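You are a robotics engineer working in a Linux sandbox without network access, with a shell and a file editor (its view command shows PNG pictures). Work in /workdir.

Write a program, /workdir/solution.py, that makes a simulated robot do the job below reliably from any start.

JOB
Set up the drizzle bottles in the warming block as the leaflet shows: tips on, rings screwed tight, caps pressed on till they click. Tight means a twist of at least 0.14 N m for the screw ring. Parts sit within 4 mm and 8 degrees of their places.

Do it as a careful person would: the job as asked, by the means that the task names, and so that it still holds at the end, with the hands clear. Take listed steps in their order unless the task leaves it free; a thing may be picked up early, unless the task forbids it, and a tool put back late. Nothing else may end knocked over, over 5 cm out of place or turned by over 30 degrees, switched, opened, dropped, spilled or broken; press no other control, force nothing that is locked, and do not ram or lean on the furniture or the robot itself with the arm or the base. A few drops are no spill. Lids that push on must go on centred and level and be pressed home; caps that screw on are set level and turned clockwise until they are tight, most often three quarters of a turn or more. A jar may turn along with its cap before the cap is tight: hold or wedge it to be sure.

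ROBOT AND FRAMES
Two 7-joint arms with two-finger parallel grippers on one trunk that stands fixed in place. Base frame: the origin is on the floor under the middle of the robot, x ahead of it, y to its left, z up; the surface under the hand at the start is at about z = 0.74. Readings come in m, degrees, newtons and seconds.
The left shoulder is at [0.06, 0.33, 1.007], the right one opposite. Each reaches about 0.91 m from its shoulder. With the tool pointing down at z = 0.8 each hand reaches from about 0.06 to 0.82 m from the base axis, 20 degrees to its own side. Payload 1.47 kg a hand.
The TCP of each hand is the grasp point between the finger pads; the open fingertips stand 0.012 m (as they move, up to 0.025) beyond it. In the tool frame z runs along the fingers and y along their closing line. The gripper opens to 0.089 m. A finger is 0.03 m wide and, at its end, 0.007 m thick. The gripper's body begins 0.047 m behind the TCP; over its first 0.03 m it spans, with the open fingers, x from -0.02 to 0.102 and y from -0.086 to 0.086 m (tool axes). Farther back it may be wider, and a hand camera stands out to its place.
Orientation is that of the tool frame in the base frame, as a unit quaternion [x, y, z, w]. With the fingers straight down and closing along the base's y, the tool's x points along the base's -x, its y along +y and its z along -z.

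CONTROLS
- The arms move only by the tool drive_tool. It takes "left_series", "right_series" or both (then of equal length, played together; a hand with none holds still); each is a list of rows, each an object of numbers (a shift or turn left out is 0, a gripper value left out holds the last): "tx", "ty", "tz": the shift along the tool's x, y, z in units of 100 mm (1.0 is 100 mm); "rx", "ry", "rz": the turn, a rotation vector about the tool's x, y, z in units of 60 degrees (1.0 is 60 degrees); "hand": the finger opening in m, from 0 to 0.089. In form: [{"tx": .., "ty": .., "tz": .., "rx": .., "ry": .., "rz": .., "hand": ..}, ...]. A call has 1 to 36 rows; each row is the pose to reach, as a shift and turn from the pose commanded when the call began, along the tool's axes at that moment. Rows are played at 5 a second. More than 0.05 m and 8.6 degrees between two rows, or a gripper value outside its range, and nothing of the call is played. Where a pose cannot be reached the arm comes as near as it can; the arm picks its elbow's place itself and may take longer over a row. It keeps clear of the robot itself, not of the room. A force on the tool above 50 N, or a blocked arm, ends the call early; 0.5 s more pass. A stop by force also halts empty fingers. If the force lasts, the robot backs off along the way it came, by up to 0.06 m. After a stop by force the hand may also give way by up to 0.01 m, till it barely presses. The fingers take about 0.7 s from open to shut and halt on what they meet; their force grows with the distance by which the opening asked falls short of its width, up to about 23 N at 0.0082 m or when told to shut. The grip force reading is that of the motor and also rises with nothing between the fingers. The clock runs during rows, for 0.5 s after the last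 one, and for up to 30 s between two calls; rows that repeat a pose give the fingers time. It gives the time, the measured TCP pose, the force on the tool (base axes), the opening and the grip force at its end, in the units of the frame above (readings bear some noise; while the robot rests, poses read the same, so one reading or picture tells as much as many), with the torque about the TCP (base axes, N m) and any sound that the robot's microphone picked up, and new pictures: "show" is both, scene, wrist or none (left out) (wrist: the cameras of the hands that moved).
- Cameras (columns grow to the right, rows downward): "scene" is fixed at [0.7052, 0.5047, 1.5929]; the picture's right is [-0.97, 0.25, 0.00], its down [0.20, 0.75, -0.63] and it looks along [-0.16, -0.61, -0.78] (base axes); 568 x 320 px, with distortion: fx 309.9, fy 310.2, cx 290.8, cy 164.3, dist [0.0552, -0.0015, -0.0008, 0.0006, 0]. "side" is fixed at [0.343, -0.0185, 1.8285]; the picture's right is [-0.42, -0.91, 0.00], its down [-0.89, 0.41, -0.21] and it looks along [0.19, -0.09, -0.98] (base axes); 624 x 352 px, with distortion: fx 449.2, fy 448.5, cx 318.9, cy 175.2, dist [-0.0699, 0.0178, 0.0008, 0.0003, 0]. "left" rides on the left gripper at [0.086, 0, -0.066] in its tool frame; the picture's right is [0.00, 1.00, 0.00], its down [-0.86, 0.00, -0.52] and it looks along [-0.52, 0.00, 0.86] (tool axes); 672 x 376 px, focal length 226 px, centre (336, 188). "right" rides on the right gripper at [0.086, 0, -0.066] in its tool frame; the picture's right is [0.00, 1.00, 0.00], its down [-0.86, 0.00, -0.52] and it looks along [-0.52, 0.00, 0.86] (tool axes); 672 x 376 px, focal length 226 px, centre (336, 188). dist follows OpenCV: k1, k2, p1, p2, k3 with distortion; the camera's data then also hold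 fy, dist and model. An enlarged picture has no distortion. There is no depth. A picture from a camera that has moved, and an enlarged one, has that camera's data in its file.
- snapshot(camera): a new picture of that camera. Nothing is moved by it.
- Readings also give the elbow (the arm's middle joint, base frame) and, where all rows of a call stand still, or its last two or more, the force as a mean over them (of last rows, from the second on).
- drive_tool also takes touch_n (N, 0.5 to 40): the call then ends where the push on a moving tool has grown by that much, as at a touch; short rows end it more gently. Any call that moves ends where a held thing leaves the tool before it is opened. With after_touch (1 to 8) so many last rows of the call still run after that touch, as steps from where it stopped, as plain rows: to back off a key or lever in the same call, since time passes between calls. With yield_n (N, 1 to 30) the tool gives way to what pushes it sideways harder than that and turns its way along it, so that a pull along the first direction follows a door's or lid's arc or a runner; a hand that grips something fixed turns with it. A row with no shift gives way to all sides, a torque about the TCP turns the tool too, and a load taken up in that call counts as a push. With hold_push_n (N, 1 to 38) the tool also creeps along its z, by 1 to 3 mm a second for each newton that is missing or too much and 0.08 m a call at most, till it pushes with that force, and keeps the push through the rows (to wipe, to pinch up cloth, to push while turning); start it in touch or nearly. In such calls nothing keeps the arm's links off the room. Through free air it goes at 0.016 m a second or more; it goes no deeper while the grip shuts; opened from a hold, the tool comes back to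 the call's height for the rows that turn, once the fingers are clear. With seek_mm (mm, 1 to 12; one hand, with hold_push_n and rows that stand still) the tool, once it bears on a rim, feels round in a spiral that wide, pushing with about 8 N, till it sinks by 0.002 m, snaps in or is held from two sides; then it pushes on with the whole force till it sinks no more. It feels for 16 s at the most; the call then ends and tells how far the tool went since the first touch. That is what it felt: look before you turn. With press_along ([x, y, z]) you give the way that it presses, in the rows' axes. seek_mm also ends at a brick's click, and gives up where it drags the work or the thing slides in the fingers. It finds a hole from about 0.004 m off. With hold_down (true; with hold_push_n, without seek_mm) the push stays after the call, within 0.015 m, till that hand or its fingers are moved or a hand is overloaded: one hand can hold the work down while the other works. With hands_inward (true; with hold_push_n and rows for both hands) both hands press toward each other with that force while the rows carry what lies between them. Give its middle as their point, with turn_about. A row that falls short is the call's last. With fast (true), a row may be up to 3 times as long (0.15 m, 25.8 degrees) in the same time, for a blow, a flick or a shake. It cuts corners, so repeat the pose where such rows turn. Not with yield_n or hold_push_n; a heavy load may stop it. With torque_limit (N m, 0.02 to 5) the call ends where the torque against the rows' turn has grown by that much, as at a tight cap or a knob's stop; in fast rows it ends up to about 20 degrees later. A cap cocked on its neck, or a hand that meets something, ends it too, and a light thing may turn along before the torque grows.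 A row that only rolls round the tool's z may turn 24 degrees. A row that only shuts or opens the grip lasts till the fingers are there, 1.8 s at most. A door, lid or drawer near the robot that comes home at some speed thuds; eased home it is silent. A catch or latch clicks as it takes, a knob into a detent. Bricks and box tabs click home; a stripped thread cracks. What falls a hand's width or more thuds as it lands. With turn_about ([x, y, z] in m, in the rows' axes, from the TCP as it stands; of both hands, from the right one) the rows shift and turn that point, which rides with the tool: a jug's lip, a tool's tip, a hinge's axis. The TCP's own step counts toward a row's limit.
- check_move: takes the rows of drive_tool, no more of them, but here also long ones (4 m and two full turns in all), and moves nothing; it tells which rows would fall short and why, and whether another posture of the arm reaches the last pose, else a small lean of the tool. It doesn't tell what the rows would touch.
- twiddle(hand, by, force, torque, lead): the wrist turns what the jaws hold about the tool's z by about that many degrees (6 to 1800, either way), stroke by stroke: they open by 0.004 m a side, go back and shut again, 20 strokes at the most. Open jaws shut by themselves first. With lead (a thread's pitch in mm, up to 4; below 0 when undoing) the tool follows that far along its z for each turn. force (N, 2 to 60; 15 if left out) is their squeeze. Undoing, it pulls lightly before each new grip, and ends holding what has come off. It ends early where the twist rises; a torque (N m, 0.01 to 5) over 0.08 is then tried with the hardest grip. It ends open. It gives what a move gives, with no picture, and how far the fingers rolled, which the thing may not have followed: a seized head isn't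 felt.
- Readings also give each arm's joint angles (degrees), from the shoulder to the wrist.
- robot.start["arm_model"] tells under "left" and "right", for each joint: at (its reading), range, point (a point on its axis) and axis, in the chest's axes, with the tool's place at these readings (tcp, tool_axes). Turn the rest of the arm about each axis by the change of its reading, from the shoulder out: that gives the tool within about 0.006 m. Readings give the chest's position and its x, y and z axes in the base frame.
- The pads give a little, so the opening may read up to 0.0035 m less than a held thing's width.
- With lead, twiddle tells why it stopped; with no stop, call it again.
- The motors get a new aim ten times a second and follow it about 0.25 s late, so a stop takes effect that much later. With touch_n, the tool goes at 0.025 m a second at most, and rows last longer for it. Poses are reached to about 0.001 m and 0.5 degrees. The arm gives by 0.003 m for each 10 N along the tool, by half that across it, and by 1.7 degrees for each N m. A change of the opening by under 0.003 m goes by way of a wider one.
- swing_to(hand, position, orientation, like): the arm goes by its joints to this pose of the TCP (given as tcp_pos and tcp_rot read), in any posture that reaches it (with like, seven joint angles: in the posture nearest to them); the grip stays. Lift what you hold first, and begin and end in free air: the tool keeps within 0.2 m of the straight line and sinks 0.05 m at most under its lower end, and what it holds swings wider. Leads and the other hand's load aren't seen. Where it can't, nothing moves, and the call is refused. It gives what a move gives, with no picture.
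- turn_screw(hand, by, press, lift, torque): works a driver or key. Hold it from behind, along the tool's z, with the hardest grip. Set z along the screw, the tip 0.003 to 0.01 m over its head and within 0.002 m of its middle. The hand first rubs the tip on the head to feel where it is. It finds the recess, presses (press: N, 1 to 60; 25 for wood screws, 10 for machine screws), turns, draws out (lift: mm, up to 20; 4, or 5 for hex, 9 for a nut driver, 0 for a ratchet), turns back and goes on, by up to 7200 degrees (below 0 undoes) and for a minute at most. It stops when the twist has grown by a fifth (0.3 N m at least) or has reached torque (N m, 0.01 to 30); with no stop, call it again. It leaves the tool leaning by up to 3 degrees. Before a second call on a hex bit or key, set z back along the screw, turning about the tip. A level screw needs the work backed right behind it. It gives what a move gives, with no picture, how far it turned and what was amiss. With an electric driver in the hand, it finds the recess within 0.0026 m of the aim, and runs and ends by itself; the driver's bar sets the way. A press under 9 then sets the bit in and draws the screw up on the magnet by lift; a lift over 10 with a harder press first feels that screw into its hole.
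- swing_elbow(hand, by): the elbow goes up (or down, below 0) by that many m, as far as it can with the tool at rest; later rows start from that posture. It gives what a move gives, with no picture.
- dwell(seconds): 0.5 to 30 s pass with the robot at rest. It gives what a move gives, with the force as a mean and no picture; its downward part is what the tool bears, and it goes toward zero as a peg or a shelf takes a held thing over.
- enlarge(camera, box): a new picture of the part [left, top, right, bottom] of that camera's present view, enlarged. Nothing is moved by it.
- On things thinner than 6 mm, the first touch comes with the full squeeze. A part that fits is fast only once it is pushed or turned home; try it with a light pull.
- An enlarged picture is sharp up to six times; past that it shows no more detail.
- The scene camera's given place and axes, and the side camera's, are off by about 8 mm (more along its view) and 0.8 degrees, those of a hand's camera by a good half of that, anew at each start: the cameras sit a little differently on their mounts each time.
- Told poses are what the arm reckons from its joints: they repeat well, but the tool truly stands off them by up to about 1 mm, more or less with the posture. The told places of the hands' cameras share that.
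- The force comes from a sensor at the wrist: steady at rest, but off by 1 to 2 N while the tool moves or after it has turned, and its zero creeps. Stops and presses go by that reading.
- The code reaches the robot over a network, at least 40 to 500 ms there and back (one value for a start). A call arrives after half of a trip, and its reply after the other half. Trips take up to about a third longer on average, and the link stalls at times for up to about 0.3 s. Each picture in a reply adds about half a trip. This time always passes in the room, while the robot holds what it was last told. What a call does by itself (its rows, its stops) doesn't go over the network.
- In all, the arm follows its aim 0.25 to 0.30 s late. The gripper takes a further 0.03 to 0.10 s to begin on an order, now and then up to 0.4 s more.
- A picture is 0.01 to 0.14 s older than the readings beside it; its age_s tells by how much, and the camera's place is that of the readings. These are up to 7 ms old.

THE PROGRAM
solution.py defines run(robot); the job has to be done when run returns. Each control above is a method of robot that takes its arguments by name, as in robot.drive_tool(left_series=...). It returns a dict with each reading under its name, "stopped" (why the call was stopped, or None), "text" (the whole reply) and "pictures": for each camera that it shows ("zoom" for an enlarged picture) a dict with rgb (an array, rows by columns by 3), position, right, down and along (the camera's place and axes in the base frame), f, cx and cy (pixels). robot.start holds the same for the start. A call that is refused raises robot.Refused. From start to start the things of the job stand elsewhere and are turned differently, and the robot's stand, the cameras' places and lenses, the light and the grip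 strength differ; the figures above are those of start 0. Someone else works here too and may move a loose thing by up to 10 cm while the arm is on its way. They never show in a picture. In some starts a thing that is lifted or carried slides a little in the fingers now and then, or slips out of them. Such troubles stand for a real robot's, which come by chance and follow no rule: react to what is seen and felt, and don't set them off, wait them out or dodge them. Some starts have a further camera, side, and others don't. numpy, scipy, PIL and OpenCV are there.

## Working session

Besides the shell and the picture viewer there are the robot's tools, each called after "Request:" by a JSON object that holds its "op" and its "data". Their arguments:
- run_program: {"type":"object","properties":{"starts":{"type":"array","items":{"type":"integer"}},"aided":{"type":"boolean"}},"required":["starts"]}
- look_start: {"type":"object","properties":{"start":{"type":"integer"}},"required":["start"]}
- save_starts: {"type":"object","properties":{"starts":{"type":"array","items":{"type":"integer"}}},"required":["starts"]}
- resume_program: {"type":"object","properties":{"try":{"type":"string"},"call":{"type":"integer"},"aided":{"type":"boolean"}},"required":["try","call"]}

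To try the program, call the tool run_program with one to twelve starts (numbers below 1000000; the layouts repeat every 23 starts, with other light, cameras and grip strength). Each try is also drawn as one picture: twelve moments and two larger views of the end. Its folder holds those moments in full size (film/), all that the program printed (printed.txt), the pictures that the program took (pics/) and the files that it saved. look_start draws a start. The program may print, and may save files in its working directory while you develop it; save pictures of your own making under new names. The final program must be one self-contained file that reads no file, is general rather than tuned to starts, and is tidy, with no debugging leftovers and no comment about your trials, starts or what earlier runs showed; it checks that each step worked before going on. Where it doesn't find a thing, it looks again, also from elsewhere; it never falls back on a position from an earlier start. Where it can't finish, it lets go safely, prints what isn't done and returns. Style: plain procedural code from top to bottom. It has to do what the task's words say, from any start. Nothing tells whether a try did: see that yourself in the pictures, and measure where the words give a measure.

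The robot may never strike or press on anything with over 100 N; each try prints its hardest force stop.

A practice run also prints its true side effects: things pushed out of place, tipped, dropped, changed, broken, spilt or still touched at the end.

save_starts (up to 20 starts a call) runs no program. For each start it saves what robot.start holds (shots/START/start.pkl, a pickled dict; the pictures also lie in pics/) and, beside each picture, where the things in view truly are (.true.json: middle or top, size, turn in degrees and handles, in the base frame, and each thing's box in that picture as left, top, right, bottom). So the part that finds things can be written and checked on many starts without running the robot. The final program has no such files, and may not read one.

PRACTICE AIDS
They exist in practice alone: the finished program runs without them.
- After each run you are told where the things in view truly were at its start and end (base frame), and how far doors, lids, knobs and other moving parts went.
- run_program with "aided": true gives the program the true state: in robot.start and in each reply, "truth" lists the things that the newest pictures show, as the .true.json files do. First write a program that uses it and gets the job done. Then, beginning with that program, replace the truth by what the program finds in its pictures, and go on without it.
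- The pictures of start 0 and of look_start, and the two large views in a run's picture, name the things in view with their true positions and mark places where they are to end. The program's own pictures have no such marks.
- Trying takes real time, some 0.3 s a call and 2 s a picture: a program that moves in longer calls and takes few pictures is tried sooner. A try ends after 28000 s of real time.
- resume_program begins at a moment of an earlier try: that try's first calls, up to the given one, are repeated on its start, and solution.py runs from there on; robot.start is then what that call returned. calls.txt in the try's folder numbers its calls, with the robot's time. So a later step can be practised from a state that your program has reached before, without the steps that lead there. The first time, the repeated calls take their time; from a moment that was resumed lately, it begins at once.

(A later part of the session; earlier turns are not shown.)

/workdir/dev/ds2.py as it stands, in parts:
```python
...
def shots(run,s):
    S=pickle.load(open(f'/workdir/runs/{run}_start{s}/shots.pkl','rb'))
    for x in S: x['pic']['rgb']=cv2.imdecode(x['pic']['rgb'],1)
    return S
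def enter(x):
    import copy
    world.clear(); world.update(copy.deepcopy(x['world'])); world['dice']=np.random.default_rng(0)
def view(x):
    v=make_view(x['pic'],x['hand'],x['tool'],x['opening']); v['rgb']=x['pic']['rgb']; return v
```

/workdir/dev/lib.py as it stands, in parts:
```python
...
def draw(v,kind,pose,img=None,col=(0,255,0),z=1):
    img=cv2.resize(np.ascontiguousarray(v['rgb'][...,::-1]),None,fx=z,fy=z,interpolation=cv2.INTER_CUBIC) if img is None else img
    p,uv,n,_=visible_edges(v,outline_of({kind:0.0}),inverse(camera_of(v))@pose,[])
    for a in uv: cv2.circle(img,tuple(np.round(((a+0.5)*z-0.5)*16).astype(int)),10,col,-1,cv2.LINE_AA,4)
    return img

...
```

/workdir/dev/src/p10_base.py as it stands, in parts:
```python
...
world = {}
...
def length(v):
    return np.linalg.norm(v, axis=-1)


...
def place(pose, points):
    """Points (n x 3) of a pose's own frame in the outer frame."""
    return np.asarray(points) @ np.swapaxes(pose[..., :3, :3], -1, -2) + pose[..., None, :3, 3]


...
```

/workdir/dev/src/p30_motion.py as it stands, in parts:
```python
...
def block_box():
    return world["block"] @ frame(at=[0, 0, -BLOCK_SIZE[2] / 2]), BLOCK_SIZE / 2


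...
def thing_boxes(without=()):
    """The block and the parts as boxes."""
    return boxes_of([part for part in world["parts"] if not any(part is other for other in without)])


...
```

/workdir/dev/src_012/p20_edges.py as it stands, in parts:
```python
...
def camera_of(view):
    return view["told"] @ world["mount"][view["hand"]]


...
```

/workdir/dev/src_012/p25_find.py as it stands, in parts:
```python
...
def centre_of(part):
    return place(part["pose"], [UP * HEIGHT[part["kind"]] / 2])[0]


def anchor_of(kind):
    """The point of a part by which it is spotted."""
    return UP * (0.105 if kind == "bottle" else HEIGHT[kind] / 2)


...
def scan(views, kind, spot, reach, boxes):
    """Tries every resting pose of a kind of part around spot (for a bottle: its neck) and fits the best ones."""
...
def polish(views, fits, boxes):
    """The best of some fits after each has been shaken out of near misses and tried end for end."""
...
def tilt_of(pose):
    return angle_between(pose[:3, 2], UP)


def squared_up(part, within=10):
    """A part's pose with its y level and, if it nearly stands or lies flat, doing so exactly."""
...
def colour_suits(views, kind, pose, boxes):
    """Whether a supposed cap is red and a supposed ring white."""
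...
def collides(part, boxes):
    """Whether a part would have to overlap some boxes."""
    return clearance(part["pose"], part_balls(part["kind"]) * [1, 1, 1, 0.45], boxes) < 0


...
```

```bash
cd /workdir/dev; export OMP_NUM_THREADS=1 OPENBLAS_NUM_THREADS=1; cat ds2.py mont.py; cat > t39.py <<'E'
from ds2 import *
run_,s=sys.argv[1].split(':'); S=shots(run_,int(s)); ims=[]
for t in map(float,sys.argv[2:]):
    idx=[i for i,x in enumerate(S) if x['tag']=='look_closely' and t-5<x['clock']<=t+0.1][-2:]
    enter(S[idx[-1]]); V=[view(S[i]) for i in idx]
    c=np.mean([place(camera_of(v),[[*((np.array(v['colour'].shape[1::-1])/2-v['middle'])/v['f']*0.2),0.2]])[0] for v in V],0)
    part=max((p for p in world['parts'] if p['well'] is None),key=lambda p:p['tries']-length(centre_of(p)-c)); kind=part['kind']; boxes=thing_boxes([part])
    fits=sorted(scan(V,kind,place(part["pose"],[anchor_of(kind)])[0],0.02,boxes),key=lambda f:-f['share'])
    print(idx,kind,centre_of(part)*1e3,[(round(f['share'],2),round(tilt_of(f['pose']))) for f in fits])
    f=polish(V,fits[:2],boxes) if fits else part
    print(f['share'],centre_of(f)*1e3,tilt_of(f['pose']),collides(f,[block_box()]),colour_suits(V,kind,squared_up(f),boxes))
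    for v in V: v['rgb']=v['colour']
    ims.append(np.hstack([draw(v,kind,f['pose']) for v in V]))
cv2.imwrite('m1.png',np.vstack(ims))
E
python t39.py 015:29 829.4 911.9; grep -A12 "345.3 SETBACK" ../runs/015_start26/log.txt | grep tip;  grep -A12 "353.5 SETBACK" ../runs/015_start41/log.txt | grep tip
```

```text
from lib import *
def shots(run,s):
    S=pickle.load(open(f'/workdir/runs/{run}_start{s}/shots.pkl','rb'))
    for x in S: x['pic']['rgb']=cv2.imdecode(x['pic']['rgb'],1)
    return S
def enter(x):
    import copy
    world.clear(); world.update(copy.deepcopy(x['world'])); world['dice']=np.random.default_rng(0)
def view(x):
    v=make_view(x['pic'],x['hand'],x['tool'],x['opening']); v['rgb']=x['pic']['rgb']; return v
import cv2,numpy as np,sys
def mont(files,cols,out='/workdir/dev/m1.png',scale=1.0,flip=False,crop=None):
    ims=[cv2.imread(f) if isinstance(f,str) else f for f in files]
    if flip: ims=[i[::-1,::-1] for i in ims]
    if crop: ims=[i[:,crop[0]:crop[1]] for i in ims]
    H=max(i.shape[0] for i in ims);W=max(i.shape[1] for i in ims)
    ims=[cv2.copyMakeBorder(np.ascontiguousarray(i),0,H-i.shape[0],0,W-i.shape[1],0) for i in ims]
    while len(ims)%cols: ims.append(ims[0]*0)
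    m=np.vstack([np.hstack(ims[i:i+cols]) for i in range(0,len(ims),cols)])
    if scale!=1: m=cv2.resize(m,None,fx=scale,fy=scale,interpolation=cv2.INTER_AREA if scale<1 else cv2.INTER_CUBIC)
    cv2.imwrite(out,m)
if __name__=='__main__':
    d=sys.argv[1]; mont([d+'/'+n+'.png' for n in sys.argv[3:]],int(sys.argv[2]))
[117, 118] ring [624.67 -72.82 768.7 ] [(np.float64(0.7), 90), (np.float64(0.69), 90), (np.float64(0.5), 91), (np.float64(0.43), 91)]
0.6984838524129043 [624.32 -71.7  768.63] 89.94670100831907 False False
[129, 130] ring [625.25 -72.03 767.61] [(np.float64(0.63), 90), (np.float64(0.63), 90), (np.float64(0.47), 91), (np.float64(0.44), 91)]
0.6303063140873 [624.03 -71.99 769.32] 89.72720821419362 False False
 345.3 SETBACK a tip isn't where it was seen
 397.7     tip  0.43 [546. -63. 771.] t0 err[-1.   1.9 -0.8] tilt 0/0
 397.7     tip  0.38 [497. -64. 762.] t0 err[-0.6  2.2  1.7] tilt 0/0
 397.7 TAKE tip  [546. -63. 771.] t0 left w1 c1.1 pick0 b0
 353.5 SETBACK a tip wasn't grasped
 400.5     tip  0.49 [419.  20. 760.] t0 err[ 0.4 -0.9 -0.3] tilt 0/0
 400.5     tip  0.49 [816. -26. 771.] t0 err[ 1.2  0.2 -0.6] tilt 0/0
 400.5     tip  0.46 [ 652. -328.  760.] t0 err[ 0.7  0.9 -0.3] tilt 0/0
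 400.5 TAKE tip  [419.  20. 760.] t0 left w2 c0.6 pick0 b0
```

View /workdir/dev/m1.png

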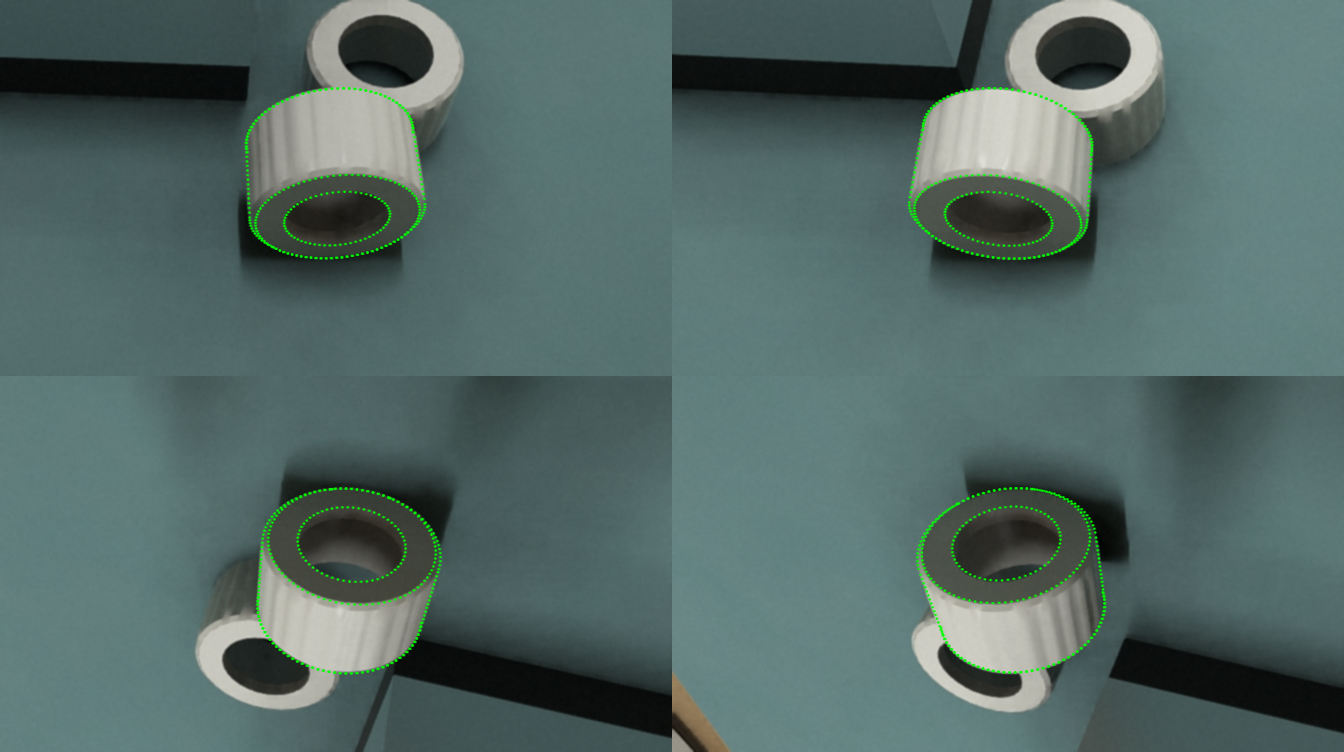

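```bash
cd /workdir/dev; wc -l src/*; cat build.sh; cat src/p10_base.py src/p20_edges.py
```

```text
  223 src/p10_base.py
  223 src/p20_edges.py
   78 src/p22_block.py
  258 src/p25_find.py
  247 src/p30_motion.py
  243 src/p40_plan.py
  211 src/p45_look.py
  367 src/p50_job.py
 1850 total
#!/bin/sh
cd /workdir/dev; cat src/p*.py $1 > ../solution.py; python -m pyflakes ../solution.py 2>/dev/null; python -c "import ast;ast.parse(open('/workdir/solution.py').read())"; wc -l ../solution.py
"""Sets up the drizzle bottles in the warming block: bottles, tips, screw rings, caps."""
import functools
import itertools

import cv2
import numpy as np
from scipy.spatial.transform import Rotation

# ---------------------------------------------------------------------------------------------
# Measures (m) of the set and of the robot
# ---------------------------------------------------------------------------------------------
HANDS = ("right", "left")
SIDE = {"left": 1, "right": -1}
UP = np.array([0.0, 0.0, 1.0])
TABLE_Z = 0.74
BOARD_SIZE = np.array([0.30, 0.74, 0.012])
BOARD_AHEAD = 0.06
# The wall on the right: how far it is from the board's middle, and the least room it leaves the robot.
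WALL_ASIDE, LEAST_ROOM = 0.66, 0.52
BLOCK_SIZE = np.array([0.080, 0.236, 0.056])
WELLS = range(3)
WELL_PITCH, WELL_MOUTH, WELL_DEPTH = 0.076, 0.049, 0.042

# Outlines of the round parts as (radius, height over the foot), from the foot up.
PROFILE = {
    "bottle": [(0.021, 0.082), (0.0193, 0.0885), (0.013, 0.0945), (0.0128, 0.113), (0.0088, 0.113),
               (0.0088, 0.117), (0.0071, 0.120)],
    "tip": [(0.0125, 0.0), (0.0125, 0.0015), (0.0104, 0.0015), (0.0104, 0.015), (0.005, 0.032),
            (0.003, 0.032), (0.003, 0.0387), (0.002, 0.040)],
    "ring": [(0.01805, 0.0), (0.01805, 0.019), (0.0169, 0.020)],
    "cap": [(0.00695, 0.0), (0.0069, 0.0158), (0.0055, 0.018)],
}
# Circles on them that show as edges even inside the silhouette.
CREASES = {
    "bottle": [(0.0071, 0.120), (0.0128, 0.113)],
    "tip": [(0.0125, 0.0015), (0.01045, 0.0015), (0.005, 0.032), (0.002, 0.040), (0.0096, 0.0)],
    "ring": [(0.0109, 0.020), (0.0169, 0.020), (0.01805, 0.0), (0.0149, 0.0)],
    "cap": [(0.00695, 0.0), (0.0038, 0.0), (0.0055, 0.018)],
}
HEIGHT = {"bottle": 0.120, "tip": 0.040, "ring": 0.020, "cap": 0.018}
RADIUS = {"bottle": 0.022, "tip": 0.0125, "ring": 0.018, "cap": 0.007}
BODY_HEIGHT, BODY_ROUNDING = 0.082, 0.005
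BODY_CORE = np.array([RADIUS["bottle"], RADIUS["bottle"], BODY_HEIGHT / 2]) - BODY_ROUNDING
WIDTH = {"bottle": 0.044, "tip": 0.0208, "ring": 0.036, "cap": 0.014}
REST_TILTS = {"bottle": (0, 90), "tip": (0, 107), "ring": (0, 90, 180), "cap": (0, 90, 180)}

# The parts in the leaflet's order, with the height of each one's foot over the bottle's foot.
SEAT = {"bottle": 0.0, "tip": 0.113, "ring": 0.098, "cap": 0.145}
THREAD_START, THREAD_PITCH = 0.107, 0.002
TOP_GRIP = 0.031
TIGHT = 0.2
MOST_STEPS, MOST_SETBACKS, MOST_TRIES = 120, 25, 4

CAMERA_ON_TOOL = np.array([[0.0, -0.856, -0.517, 0.086], [1.0, 0.0, 0.0, 0.0], [0.0, -0.517, 0.856, -0.066],
                           [0.0, 0.0, 0.0, 1.0]])
WIDE_OPEN = 0.089
# An arm's links as balls: (last joint that moves it, joint it's measured from, along, outward, radius).
ARM_SHAPE = [(1, 2, -0.1, 0.0, 0.055), (3, 3, 0.0, 0.0, 0.055), (3, 3, 0.0, 0.095, 0.052), (3, 4, -0.255, 0.085, 0.052),
             (3, 4, -0.25, 0.02, 0.052), (3, 4, -0.17, 0.0, 0.05), (4, 4, -0.085, 0.055, 0.04), (4, 4, 0.0, 0.055, 0.045),
             (5, 4, 0.0, -0.01, 0.05)]

world = {}


# ---------------------------------------------------------------------------------------------
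# Geometry
# ---------------------------------------------------------------------------------------------
def length(v):
    return np.linalg.norm(v, axis=-1)


def unit(v):
    v = np.asarray(v, float)
    return v / np.maximum(length(v), 1e-12)[..., None]


def dot(a, b):
    return np.sum(a * b, axis=-1)


def apply(rot, v):
    return np.einsum("...ij,...j->...i", rot, v)


def turn(axis, degrees):
    """Rotation matrices about unit axes; axes and angles broadcast."""
    cross = np.cross(np.eye(3), np.asarray(axis, float)[..., None, :])
    angle = np.radians(degrees)[..., None, None]
    return np.eye(3) + np.sin(angle) * cross + (1 - np.cos(angle)) * (cross @ cross)


def angle_about(axis, a, b):
    """The turn about axis, in degrees, that brings a toward b."""
    return np.degrees(np.arctan2(dot(axis, np.cross(a, b)), dot(a, b) - dot(a, axis) * dot(b, axis)))


def angle_between(a, b):
    return np.degrees(np.arccos(np.clip(dot(unit(a), unit(b)), -1, 1)))


def wrap(degrees, period=360.0):
    return (degrees + period / 2) % period - period / 2


def frame(rot=np.eye(3), at=(0.0, 0.0, 0.0)):
    """4 x 4 poses from rotations and places."""
    rot, at = np.asarray(rot, float), np.asarray(at, float)
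    pose = np.zeros(np.broadcast_shapes(rot.shape[:-2], at.shape[:-1]) + (4, 4))
    pose[..., :3, :3], pose[..., :3, 3], pose[..., 3, 3] = rot, at, 1.0
    return pose


def inverse(pose):
    back = np.swapaxes(pose[..., :3, :3], -1, -2)
    return frame(back, -apply(back, pose[..., :3, 3]))


def place(pose, points):
    """Points (n x 3) of a pose's own frame in the outer frame."""
    return np.asarray(points) @ np.swapaxes(pose[..., :3, :3], -1, -2) + pose[..., None, :3, 3]


def shifted(pose, by):
    return frame(pose[..., :3, :3], pose[..., :3, 3] + by)


def backed_off(pose, by):
    return shifted(pose, -by * pose[..., :3, 2])


def alike(a, b, within):
    """Whether poses point and are rolled nearly the same and lie within a distance of each other."""
    return ((np.sum(a[..., :3, :3] * b[..., :3, :3], (-1, -2)) > 2.85)
            & (length(a[..., :3, 3] - b[..., :3, 3]) < within))


def tool_axes(heading, lean):
    """Fingers down, the camera on the side of heading; the fingers lean that way by lean degrees."""
    return turn(UP, heading) @ turn([0, 1, 0], -np.asarray(lean, float)) @ np.diag([1.0, -1.0, -1.0])


# ---------------------------------------------------------------------------------------------
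# Arm kinematics
# ---------------------------------------------------------------------------------------------
def load_arms(start):
    chest = frame(np.array(start["chest axes"]).T, start["chest position"])
    world["arms"] = {}
    for hand in HANDS:
        model = start["arm_model"][hand]
        axes = Rotation.from_matrix(np.array(model["tool_axes"]).T).as_matrix()
        world["arms"][hand] = dict(
            at=np.array(model["at"]), range=np.array(model["range"]), point=place(chest, model["point"]),
            axis=unit(model["axis"]) @ chest[:3, :3].T, tool=chest @ frame(axes, model["tcp"]))


def joint_motion(arm, joint, change):
    rot = turn(arm["axis"][joint], change)
    return frame(rot, arm["point"][joint] - rot @ arm["point"][joint])


def forward(hand, joints):
    """The tool's pose and the middles of the arm's balls for joint angles."""
    arm = world["arms"][hand]
    links = list(itertools.accumulate((joint_motion(arm, k, joints[..., k] - arm["at"][k]) for k in range(7)), np.matmul))
    axes = SIDE[hand] * arm["axis"]
    middles = [place(links[link], [arm["point"][joint] - along * axes[joint] + out * axes[link | 1]])
               for link, joint, along, out, _ in ARM_SHAPE]
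    return links[6] @ arm["tool"], np.concatenate(middles, -2)


def solve_turn(axis, a, b, value):
    """Both turns of a about axis after which its dot product with b is value (NaN where none)."""
    along = dot(a, axis) * dot(b, axis)
    size = np.hypot(dot(a, b) - along, dot(axis, np.cross(a, b)))
    with np.errstate(invalid="ignore", divide="ignore"):
        spread = np.degrees(np.arccos((value - along) / size))
    return angle_about(axis, a, b) + np.stack([spread, -spread])


def wall_y():
    return world["board"][1, 3] - WALL_ASIDE if "board" in world else -LEAST_ROOM


def postures(hand, poses, near=None):
    """For each tool pose the handiest joint angles and how awkward they are (inf: out of reach).

    With near, the way from those joint angles counts too."""
    arm = world["arms"][hand]
    axis, shoulder, elbow, wrist = arm["axis"], arm["point"][0], arm["point"][3], arm["point"][4]
    roll = np.arange(-160.0, 161.0, 5.0) - arm["at"][6]
    six = (poses @ inverse(arm["tool"]))[:, None] @ joint_motion(arm, 6, -roll)
    reach = place(six, [wrist])[..., 0, :] - shoulder
    bends = solve_turn(axis[3], wrist - elbow, shoulder - elbow,
                       (length(wrist - elbow) ** 2 + length(shoulder - elbow) ** 2 - length(reach) ** 2) / 2)
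    bend = np.where(wrap(bends[0] + arm["at"][3]) > wrap(bends[1] + arm["at"][3]), bends[0], bends[1])
    bent = turn(axis[3], bend)
    own_reach = apply(bent, wrist - elbow) + elbow - shoulder
    aim = turn(unit(np.cross(own_reach, reach)), angle_between(own_reach, reach))
    hinge = apply(six[..., :3, :3], axis[5])
    swivel = solve_turn(unit(reach), apply(aim @ bent, axis[4]), hinge, axis[4] @ axis[5])
    upper = turn(unit(reach), swivel) @ aim
    rest = np.swapaxes(upper @ bent, -1, -2) @ six[..., :3, :3]
    fifth = angle_about(axis[4], axis[5], apply(rest, axis[5]))
    sixth = angle_about(axis[5], axis[4], apply(turn(axis[4], -fifth) @ rest, axis[4]))
    upper_axis = apply(upper, axis[2])
    second = solve_turn(axis[1], axis[2], axis[0], upper_axis @ axis[0])
    first = angle_about(axis[0], apply(turn(axis[1], second), axis[2]), upper_axis)
    third = angle_about(axis[2], axis[1], apply(turn(axis[1], -second) @ turn(axis[0], -first) @ upper, axis[1]))
    joints = wrap(np.stack(np.broadcast_arrays(first, second, third, bend, fifth, sixth, roll), -1) + arm["at"])
    slack = np.minimum(joints - arm["range"][:, 0], arm["range"][:, 1] - joints)
    elbow_at = apply(upper, elbow - shoulder)
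    hoist = dot(unit(np.cross(np.cross(reach, elbow_at), reach)), unit(np.cross(np.cross(reach, UP), reach)))
    off_wall = (shoulder + elbow_at + 0.095 * SIDE[hand] * apply(upper, axis[3]))[..., 1] - 0.052 - wall_y()
    cost = (3.0 * (1 - hoist) + np.sum(np.clip(1 - slack / 50.0, 0, 1) ** 2, -1) * 2.0 + np.clip(2 - off_wall / 0.03, 0, None) ** 2
            + np.clip((length(reach) - 0.59) / 0.04, 0, None) ** 2 + np.clip(np.abs(joints[..., 4]) / 30 - 2.5, 0, None)
            + 0.3 * np.sum((joints[..., [0, 2, 4]] / 120.0) ** 2, -1))
    if near is not None:
        cost = cost + np.sum(((joints - np.reshape(near, (-1, 1, 7))) / 40.0) ** 2, -1)
    fits = (slack.min(-1) > 10) & (length(reach) < 0.640) & (hoist > 0.2) & (np.abs(joints[..., 4]) < 120)
    cost = np.moveaxis(np.where(fits & np.isfinite(cost), cost, np.inf), 2, 0).reshape(len(poses), -1)
    joints = np.moveaxis(joints, 2, 0).reshape(len(poses), -1, 7)
    best = np.arange(len(poses)), cost.argmin(1)
    return np.nan_to_num(joints[best]), cost[best]


# ---------------------------------------------------------------------------------------------
# Pictures and the edges in them
# ---------------------------------------------------------------------------------------------
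def told_camera(picture):
    axes = Rotation.from_matrix(np.array([picture["right"], picture["down"], picture["along"]]).T).as_matrix()
    return frame(axes, picture["position"])


def make_view(picture, hand, tool, opening):
    """A hand camera's picture with its colour gradients, scaled by brightness and grain."""
    colour = cv2.GaussianBlur(picture["rgb"].astype(np.float32), (0, 0), 0.9)
    level = cv2.GaussianBlur(colour.mean(2), (0, 0), 4.0)[..., None] + 25.0
    gx = cv2.Sobel(colour, cv2.CV_32F, 1, 0) / (8 * level)
    gy = cv2.Sobel(colour, cv2.CV_32F, 0, 1) / (8 * level)
    tensor = np.dstack([dot(gx, gx), dot(gx, gy), dot(gy, gy)])
    grain = np.median(tensor[..., 0] + tensor[..., 2])
    return dict(hand=hand, told=told_camera(picture), tool=tool, opening=opening, colour=colour.astype(np.uint8),
                f=picture["f"], middle=np.array([picture["cx"], picture["cy"]]) - 0.5,
                tensor=tensor / (8.0 * grain + 3e-4), blinds=[])


def camera_of(view):
    return view["told"] @ world["mount"][view["hand"]]


def pixels(view, seen):
    """Pixel places of points given in the camera's frame."""
    return seen[..., :2] / np.maximum(seen[..., 2:], 1e-3) * view["f"] + view["middle"]


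def project(view, points):
    return pixels(view, place(inverse(camera_of(view)), points))


def in_picture(view, uv, border=3):
    rows, columns = view["colour"].shape[:2]
    return (uv.min(-1) > border) & (uv[..., 0] < columns - 1 - border) & (uv[..., 1] < rows - 1 - border)


def sample(image, uv):
    """Image values at a two-dimensional array of pixel places."""
    return cv2.remap(image, uv.astype(np.float32), None, cv2.INTER_LINEAR).astype(np.float32)


def edge_strength(tensor, normal):
    """How strong an edge across normal is; edges that run another way count for nothing."""
    nx, ny = normal[..., 0], normal[..., 1]
    across = tensor[..., 0] * nx * nx + 2 * tensor[..., 1] * nx * ny + tensor[..., 2] * ny * ny
    return np.maximum(0, 4 * across - 3 * (tensor[..., 0] + tensor[..., 2]))


def finger_boxes(tool, opening):
    """The fingers and their links as boxes (pose, half sizes)."""
    end, pad = fingertip(opening), opening / 2
    return [(tool @ frame(at=[0, side * (pad + out), end - back]), half) for side in (-1, 1)
            for out, back, half in ((0.004, 0.022, [0.0165, 0.0036, 0.0235]), (0.009, 0.033, [0.012, 0.006, 0.023]),
                                    (0.02, 0.062, [0.017, 0.023, 0.022]))]


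def hidden(points, eye, boxes):
    """Which points have a box between them and the eye."""
    if not boxes:
        return np.zeros(len(points), bool)
    into = inverse(np.array([pose for pose, _ in boxes]))
    half = np.array([half for _, half in boxes])[:, None]
    start = place(into, points)
    way = place(into, [eye]) - start
    way = np.where(np.abs(way) < 1e-9, 1e-9, way)
    near, far = (-np.sign(way) * half - start) / way, (np.sign(way) * half - start) / way
    return (np.maximum(near.max(-1), 0) < np.minimum(far.min(-1), 1)).any(0)


def hidden_in(view, points, boxes):
    """Which points the fingers, what they hold or the boxes hide in a view."""
    return hidden(points, camera_of(view)[:3, 3], finger_boxes(view["tool"], view["opening"]) + view["blinds"] + boxes)


def segments(starts, ends, spacing):
    """Points along straight edges, with their directions."""
    counts = np.ceil(length(ends - starts) / spacing).astype(int)
    index = np.repeat(np.arange(len(counts)), counts)
    share = (np.arange(counts.sum()) - np.repeat(np.cumsum(counts) - counts, counts) + 0.5) / counts[index]
    return starts[index] + share[:, None] * (ends - starts)[index], unit(ends - starts)[index]


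def rectangle(middle, half):
    corners = np.array([[1, 1, 0], [-1, 1, 0], [-1, -1, 0], [1, -1, 0]]) * [half[0], half[1], 0] + middle
    return corners, np.roll(corners, -1, 0)


def block_outline(eye, spacing):
    """The edges of the block's top face; each has that face on its left."""
    loops = [rectangle([0, 0, 0], BLOCK_SIZE / 2)]
    loops += [rectangle([0, k * WELL_PITCH, 0], [WELL_MOUTH / 2] * 2)[::-1] for k in (-1, 0, 1)]
    return segments(np.vstack([a for a, _ in loops]), np.vstack([b for _, b in loops]), 0.003)


def body_outline(eye, spacing):
    """The silhouette of a bottle's rounded square body."""
    half, middle = BODY_CORE, UP * BODY_HEIGHT / 2
    starts, ends = [], []
    for (a, b, c), sb, sc in itertools.product(((0, 1, 2), (1, 2, 0), (2, 0, 1)), (-1, 1), (-1, 1)):
        along, nb, nc = np.eye(3)[a], sb * np.eye(3)[b], sc * np.eye(3)[c]
        at = middle + nb * half[b] + nc * half[c]
        if ((eye - at) @ nb) * ((eye - at) @ nc) < 0:
            at = at + BODY_ROUNDING * unit(nb * abs((eye - at) @ nc) + nc * abs((eye - at) @ nb))
            starts.append(at - along * half[a])
            ends.append(at + along * half[a])
    return segments(np.array(starts), np.array(ends), spacing)


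def part_edges(kind, eye, spacing):
    """Points and directions of a part's silhouette and creases as seen from eye, all in the part's frame."""
    profile = np.array(PROFILE[kind])
    radius, height = profile[:, 0], profile[:, 1]
    closed = np.vstack([[0, height[0]], profile, [0, height[-1]]])
    normals = unit(np.diff(closed, axis=0)[:, ::-1] * [1, -1])
    circles = np.vstack([profile, np.reshape(CREASES[kind], (-1, 2))])
    counts = np.ceil(2 * np.pi * circles[:, 0] / spacing).astype(int) + 2
    index = np.repeat(np.arange(len(circles)), counts)
    angle = np.concatenate([np.arange(n) * 2 * np.pi / n for n in counts])
    out = np.c_[np.cos(angle), np.sin(angle), np.zeros(len(angle))]
    points, tangents = out * circles[index, :1] + UP * circles[index, 1:], np.cross(UP, out)
    sight = np.c_[dot(eye - points, out), (eye - points)[:, 2]]
    corner = np.minimum(index, len(profile) - 1)
    keep = (index >= len(profile)) | (dot(sight, normals[corner]) * dot(sight, normals[corner + 1]) < 0)
    pieces = [(points[keep], tangents[keep])]
    side = normals[1:-1]
    with np.errstate(divide="ignore", invalid="ignore"):
        graze = np.arccos((radius[:-1] - side[:, 1] / side[:, 0] * (eye[2] - height[:-1])) / np.hypot(*eye[:2]))
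    walls = np.tile(np.flatnonzero(np.isfinite(graze)), 2)
    angle = np.arctan2(eye[1], eye[0]) + graze[walls] * np.repeat([1, -1], len(walls) // 2)
    out = np.c_[np.cos(angle), np.sin(angle), np.zeros(len(angle))]
    pieces.append(segments(*(out * radius[k, None] + UP * height[k, None] for k in (walls, walls + 1)), spacing))
    if kind == "bottle":
        pieces.append(body_outline(eye, 2 * spacing))
    return np.vstack([p for p, _ in pieces]), np.vstack([t for _, t in pieces])


def within_part(kind, points):
    radius, height = np.array(PROFILE[kind]).T
    solid = np.interp(points[..., 2], height + np.arange(len(height)) * 1e-6, radius, left=0, right=0)
    within = length(points[..., :2]) < solid - 0.0002
    if kind == "bottle":
        within |= (np.abs(points - UP * BODY_HEIGHT / 2) < [0.0203, 0.0203, BODY_HEIGHT / 2 - 0.001]).all(-1)
    return within


def outline_of(layers, above=-1.0):
    """The function that gives the visible edges of parts stacked on one axis; layers is {kind: height of its foot}."""
    def outline(eye, spacing):
        edges = [(part_edges(kind, eye - UP * z, spacing), z) for kind, z in layers.items()]
        points, tangents = np.vstack([p + UP * z for (p, _), z in edges]), np.vstack([t for (_, t), _ in edges])
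        depths = np.geomspace(0.0004, 1.2 * max(HEIGHT[kind] for kind in layers), 22)
        probes = points[:, None] + unit(eye - points)[:, None] * depths[:, None]
        covered = np.any([within_part(kind, probes - UP * z).any(1) for kind, z in layers.items()], 0)
        keep = ~covered & (points[:, 2] > above)
        return points[keep], tangents[keep]
    return outline


def visible_edges(view, outline, to_camera, boxes, sparse=1.0):
    """The outline's points that the view shows, their pixel places and the normals there."""
    eye = inverse(to_camera)[:3, 3]
    points, tangents = outline(eye, sparse * max(0.0012, 2.5 * length(eye) / view["f"]))
    uv = pixels(view, place(to_camera, points))
    run = unit(pixels(view, place(to_camera, points + 1e-4 * tangents)) - uv)
    keep = in_picture(view, uv) & ~hidden_in(view, place(camera_of(view) @ to_camera, points), boxes)
    return points[keep], uv[keep], (run[:, ::-1] * [1, -1])[keep], keep.mean()


def edge_peaks(view, uv, normal, reach):
    """Offsets and weights (0 to 1) of the edges found along each normal."""
    steps = np.arange(-reach - 1, reach + 2.0)
    strength = edge_strength(sample(view["tensor"], uv[:, None] + steps[:, None] * normal[:, None]), normal[:, None])
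    low, mid, high = np.sqrt(strength[:, :-2]), np.sqrt(strength[:, 1:-1]), np.sqrt(strength[:, 2:])
    peak = (mid > low) & (mid >= high)
    offset = steps[1:-1] + np.where(peak, 0.5 * (high - low) / np.maximum(2 * mid - low - high, 1e-6), 0)
    return offset, peak * mid ** 2 / (1 + mid ** 2)


def even_share(found, normal):
    """The share of an outline that lies on edges, counting the direction with the least support most."""
    angle = np.arctan2(normal[:, 1], normal[:, 0])
    weight = np.cos(angle - np.arange(6)[:, None] * np.pi / 6) ** 8
    return (2 * np.min((weight @ found + found.mean()) / (weight.sum(1) + 1)) + found.mean()) / 3


def fit_edges(views, outline, to_camera, spread, widths, boxes=()):
    """Finds the parameters with which to_camera(parameters, view) lays the outline on the views' edges.

    spread is how far each parameter may be off; widths (m at the model) narrow the search step by step.
    Returns the parameters and the share of the outline that lies on edges."""
    spread = np.asarray(spread, float)
    x, share = np.zeros(len(spread)), 0.0
    for width in widths:
        poses, terms = np.vstack([x, x + np.diag(spread) * 0.01]), []
        for view in views:
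            moved = to_camera(poses, view)
            points, uv, normal, shown = visible_edges(view, outline, moved[0], list(boxes))
            if len(points) >= 8:
                sigma = max(0.8, width * view["f"] / length(moved[0, :3, 3]))
                slopes = dot(pixels(view, place(moved[1:], points)) - uv, normal).T * 100
                terms.append((slopes, sigma, normal, shown) + edge_peaks(view, uv, normal, int(2.5 * sigma) + 1))
        step = np.zeros(len(spread))
        for _ in range(5):
            stiffness, pull, support, in_sight = np.eye(len(spread)), -x / spread, 0.0, 0.0
            for slopes, sigma, normal, shown, offset, weight in terms:
                near = weight * np.exp(-0.5 * ((offset - (slopes @ step)[:, None]) / sigma) ** 2)
                trust = near.sum(1) / (near.sum(1) + 0.25) / sigma ** 2 * min(1.0, 16 / len(near))
                stiffness += slopes.T @ (slopes * trust[:, None])
                pull += slopes.T @ (trust * (near * offset).sum(1) / (near.sum(1) + 1e-9))
                support, in_sight = support + shown * even_share(near.max(1), normal), in_sight + shown
            step = np.linalg.solve(stiffness, pull)
        x, share = x + step * spread, support / max(in_sight, 0.4 + 0.3 * len(terms))
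    return x, share


def nudge(x):
    """Poses from shifts (m) and turns (degrees), six numbers each."""
    return frame(Rotation.from_rotvec(x[..., 3:6], degrees=True).as_matrix(), x[..., :3])
```

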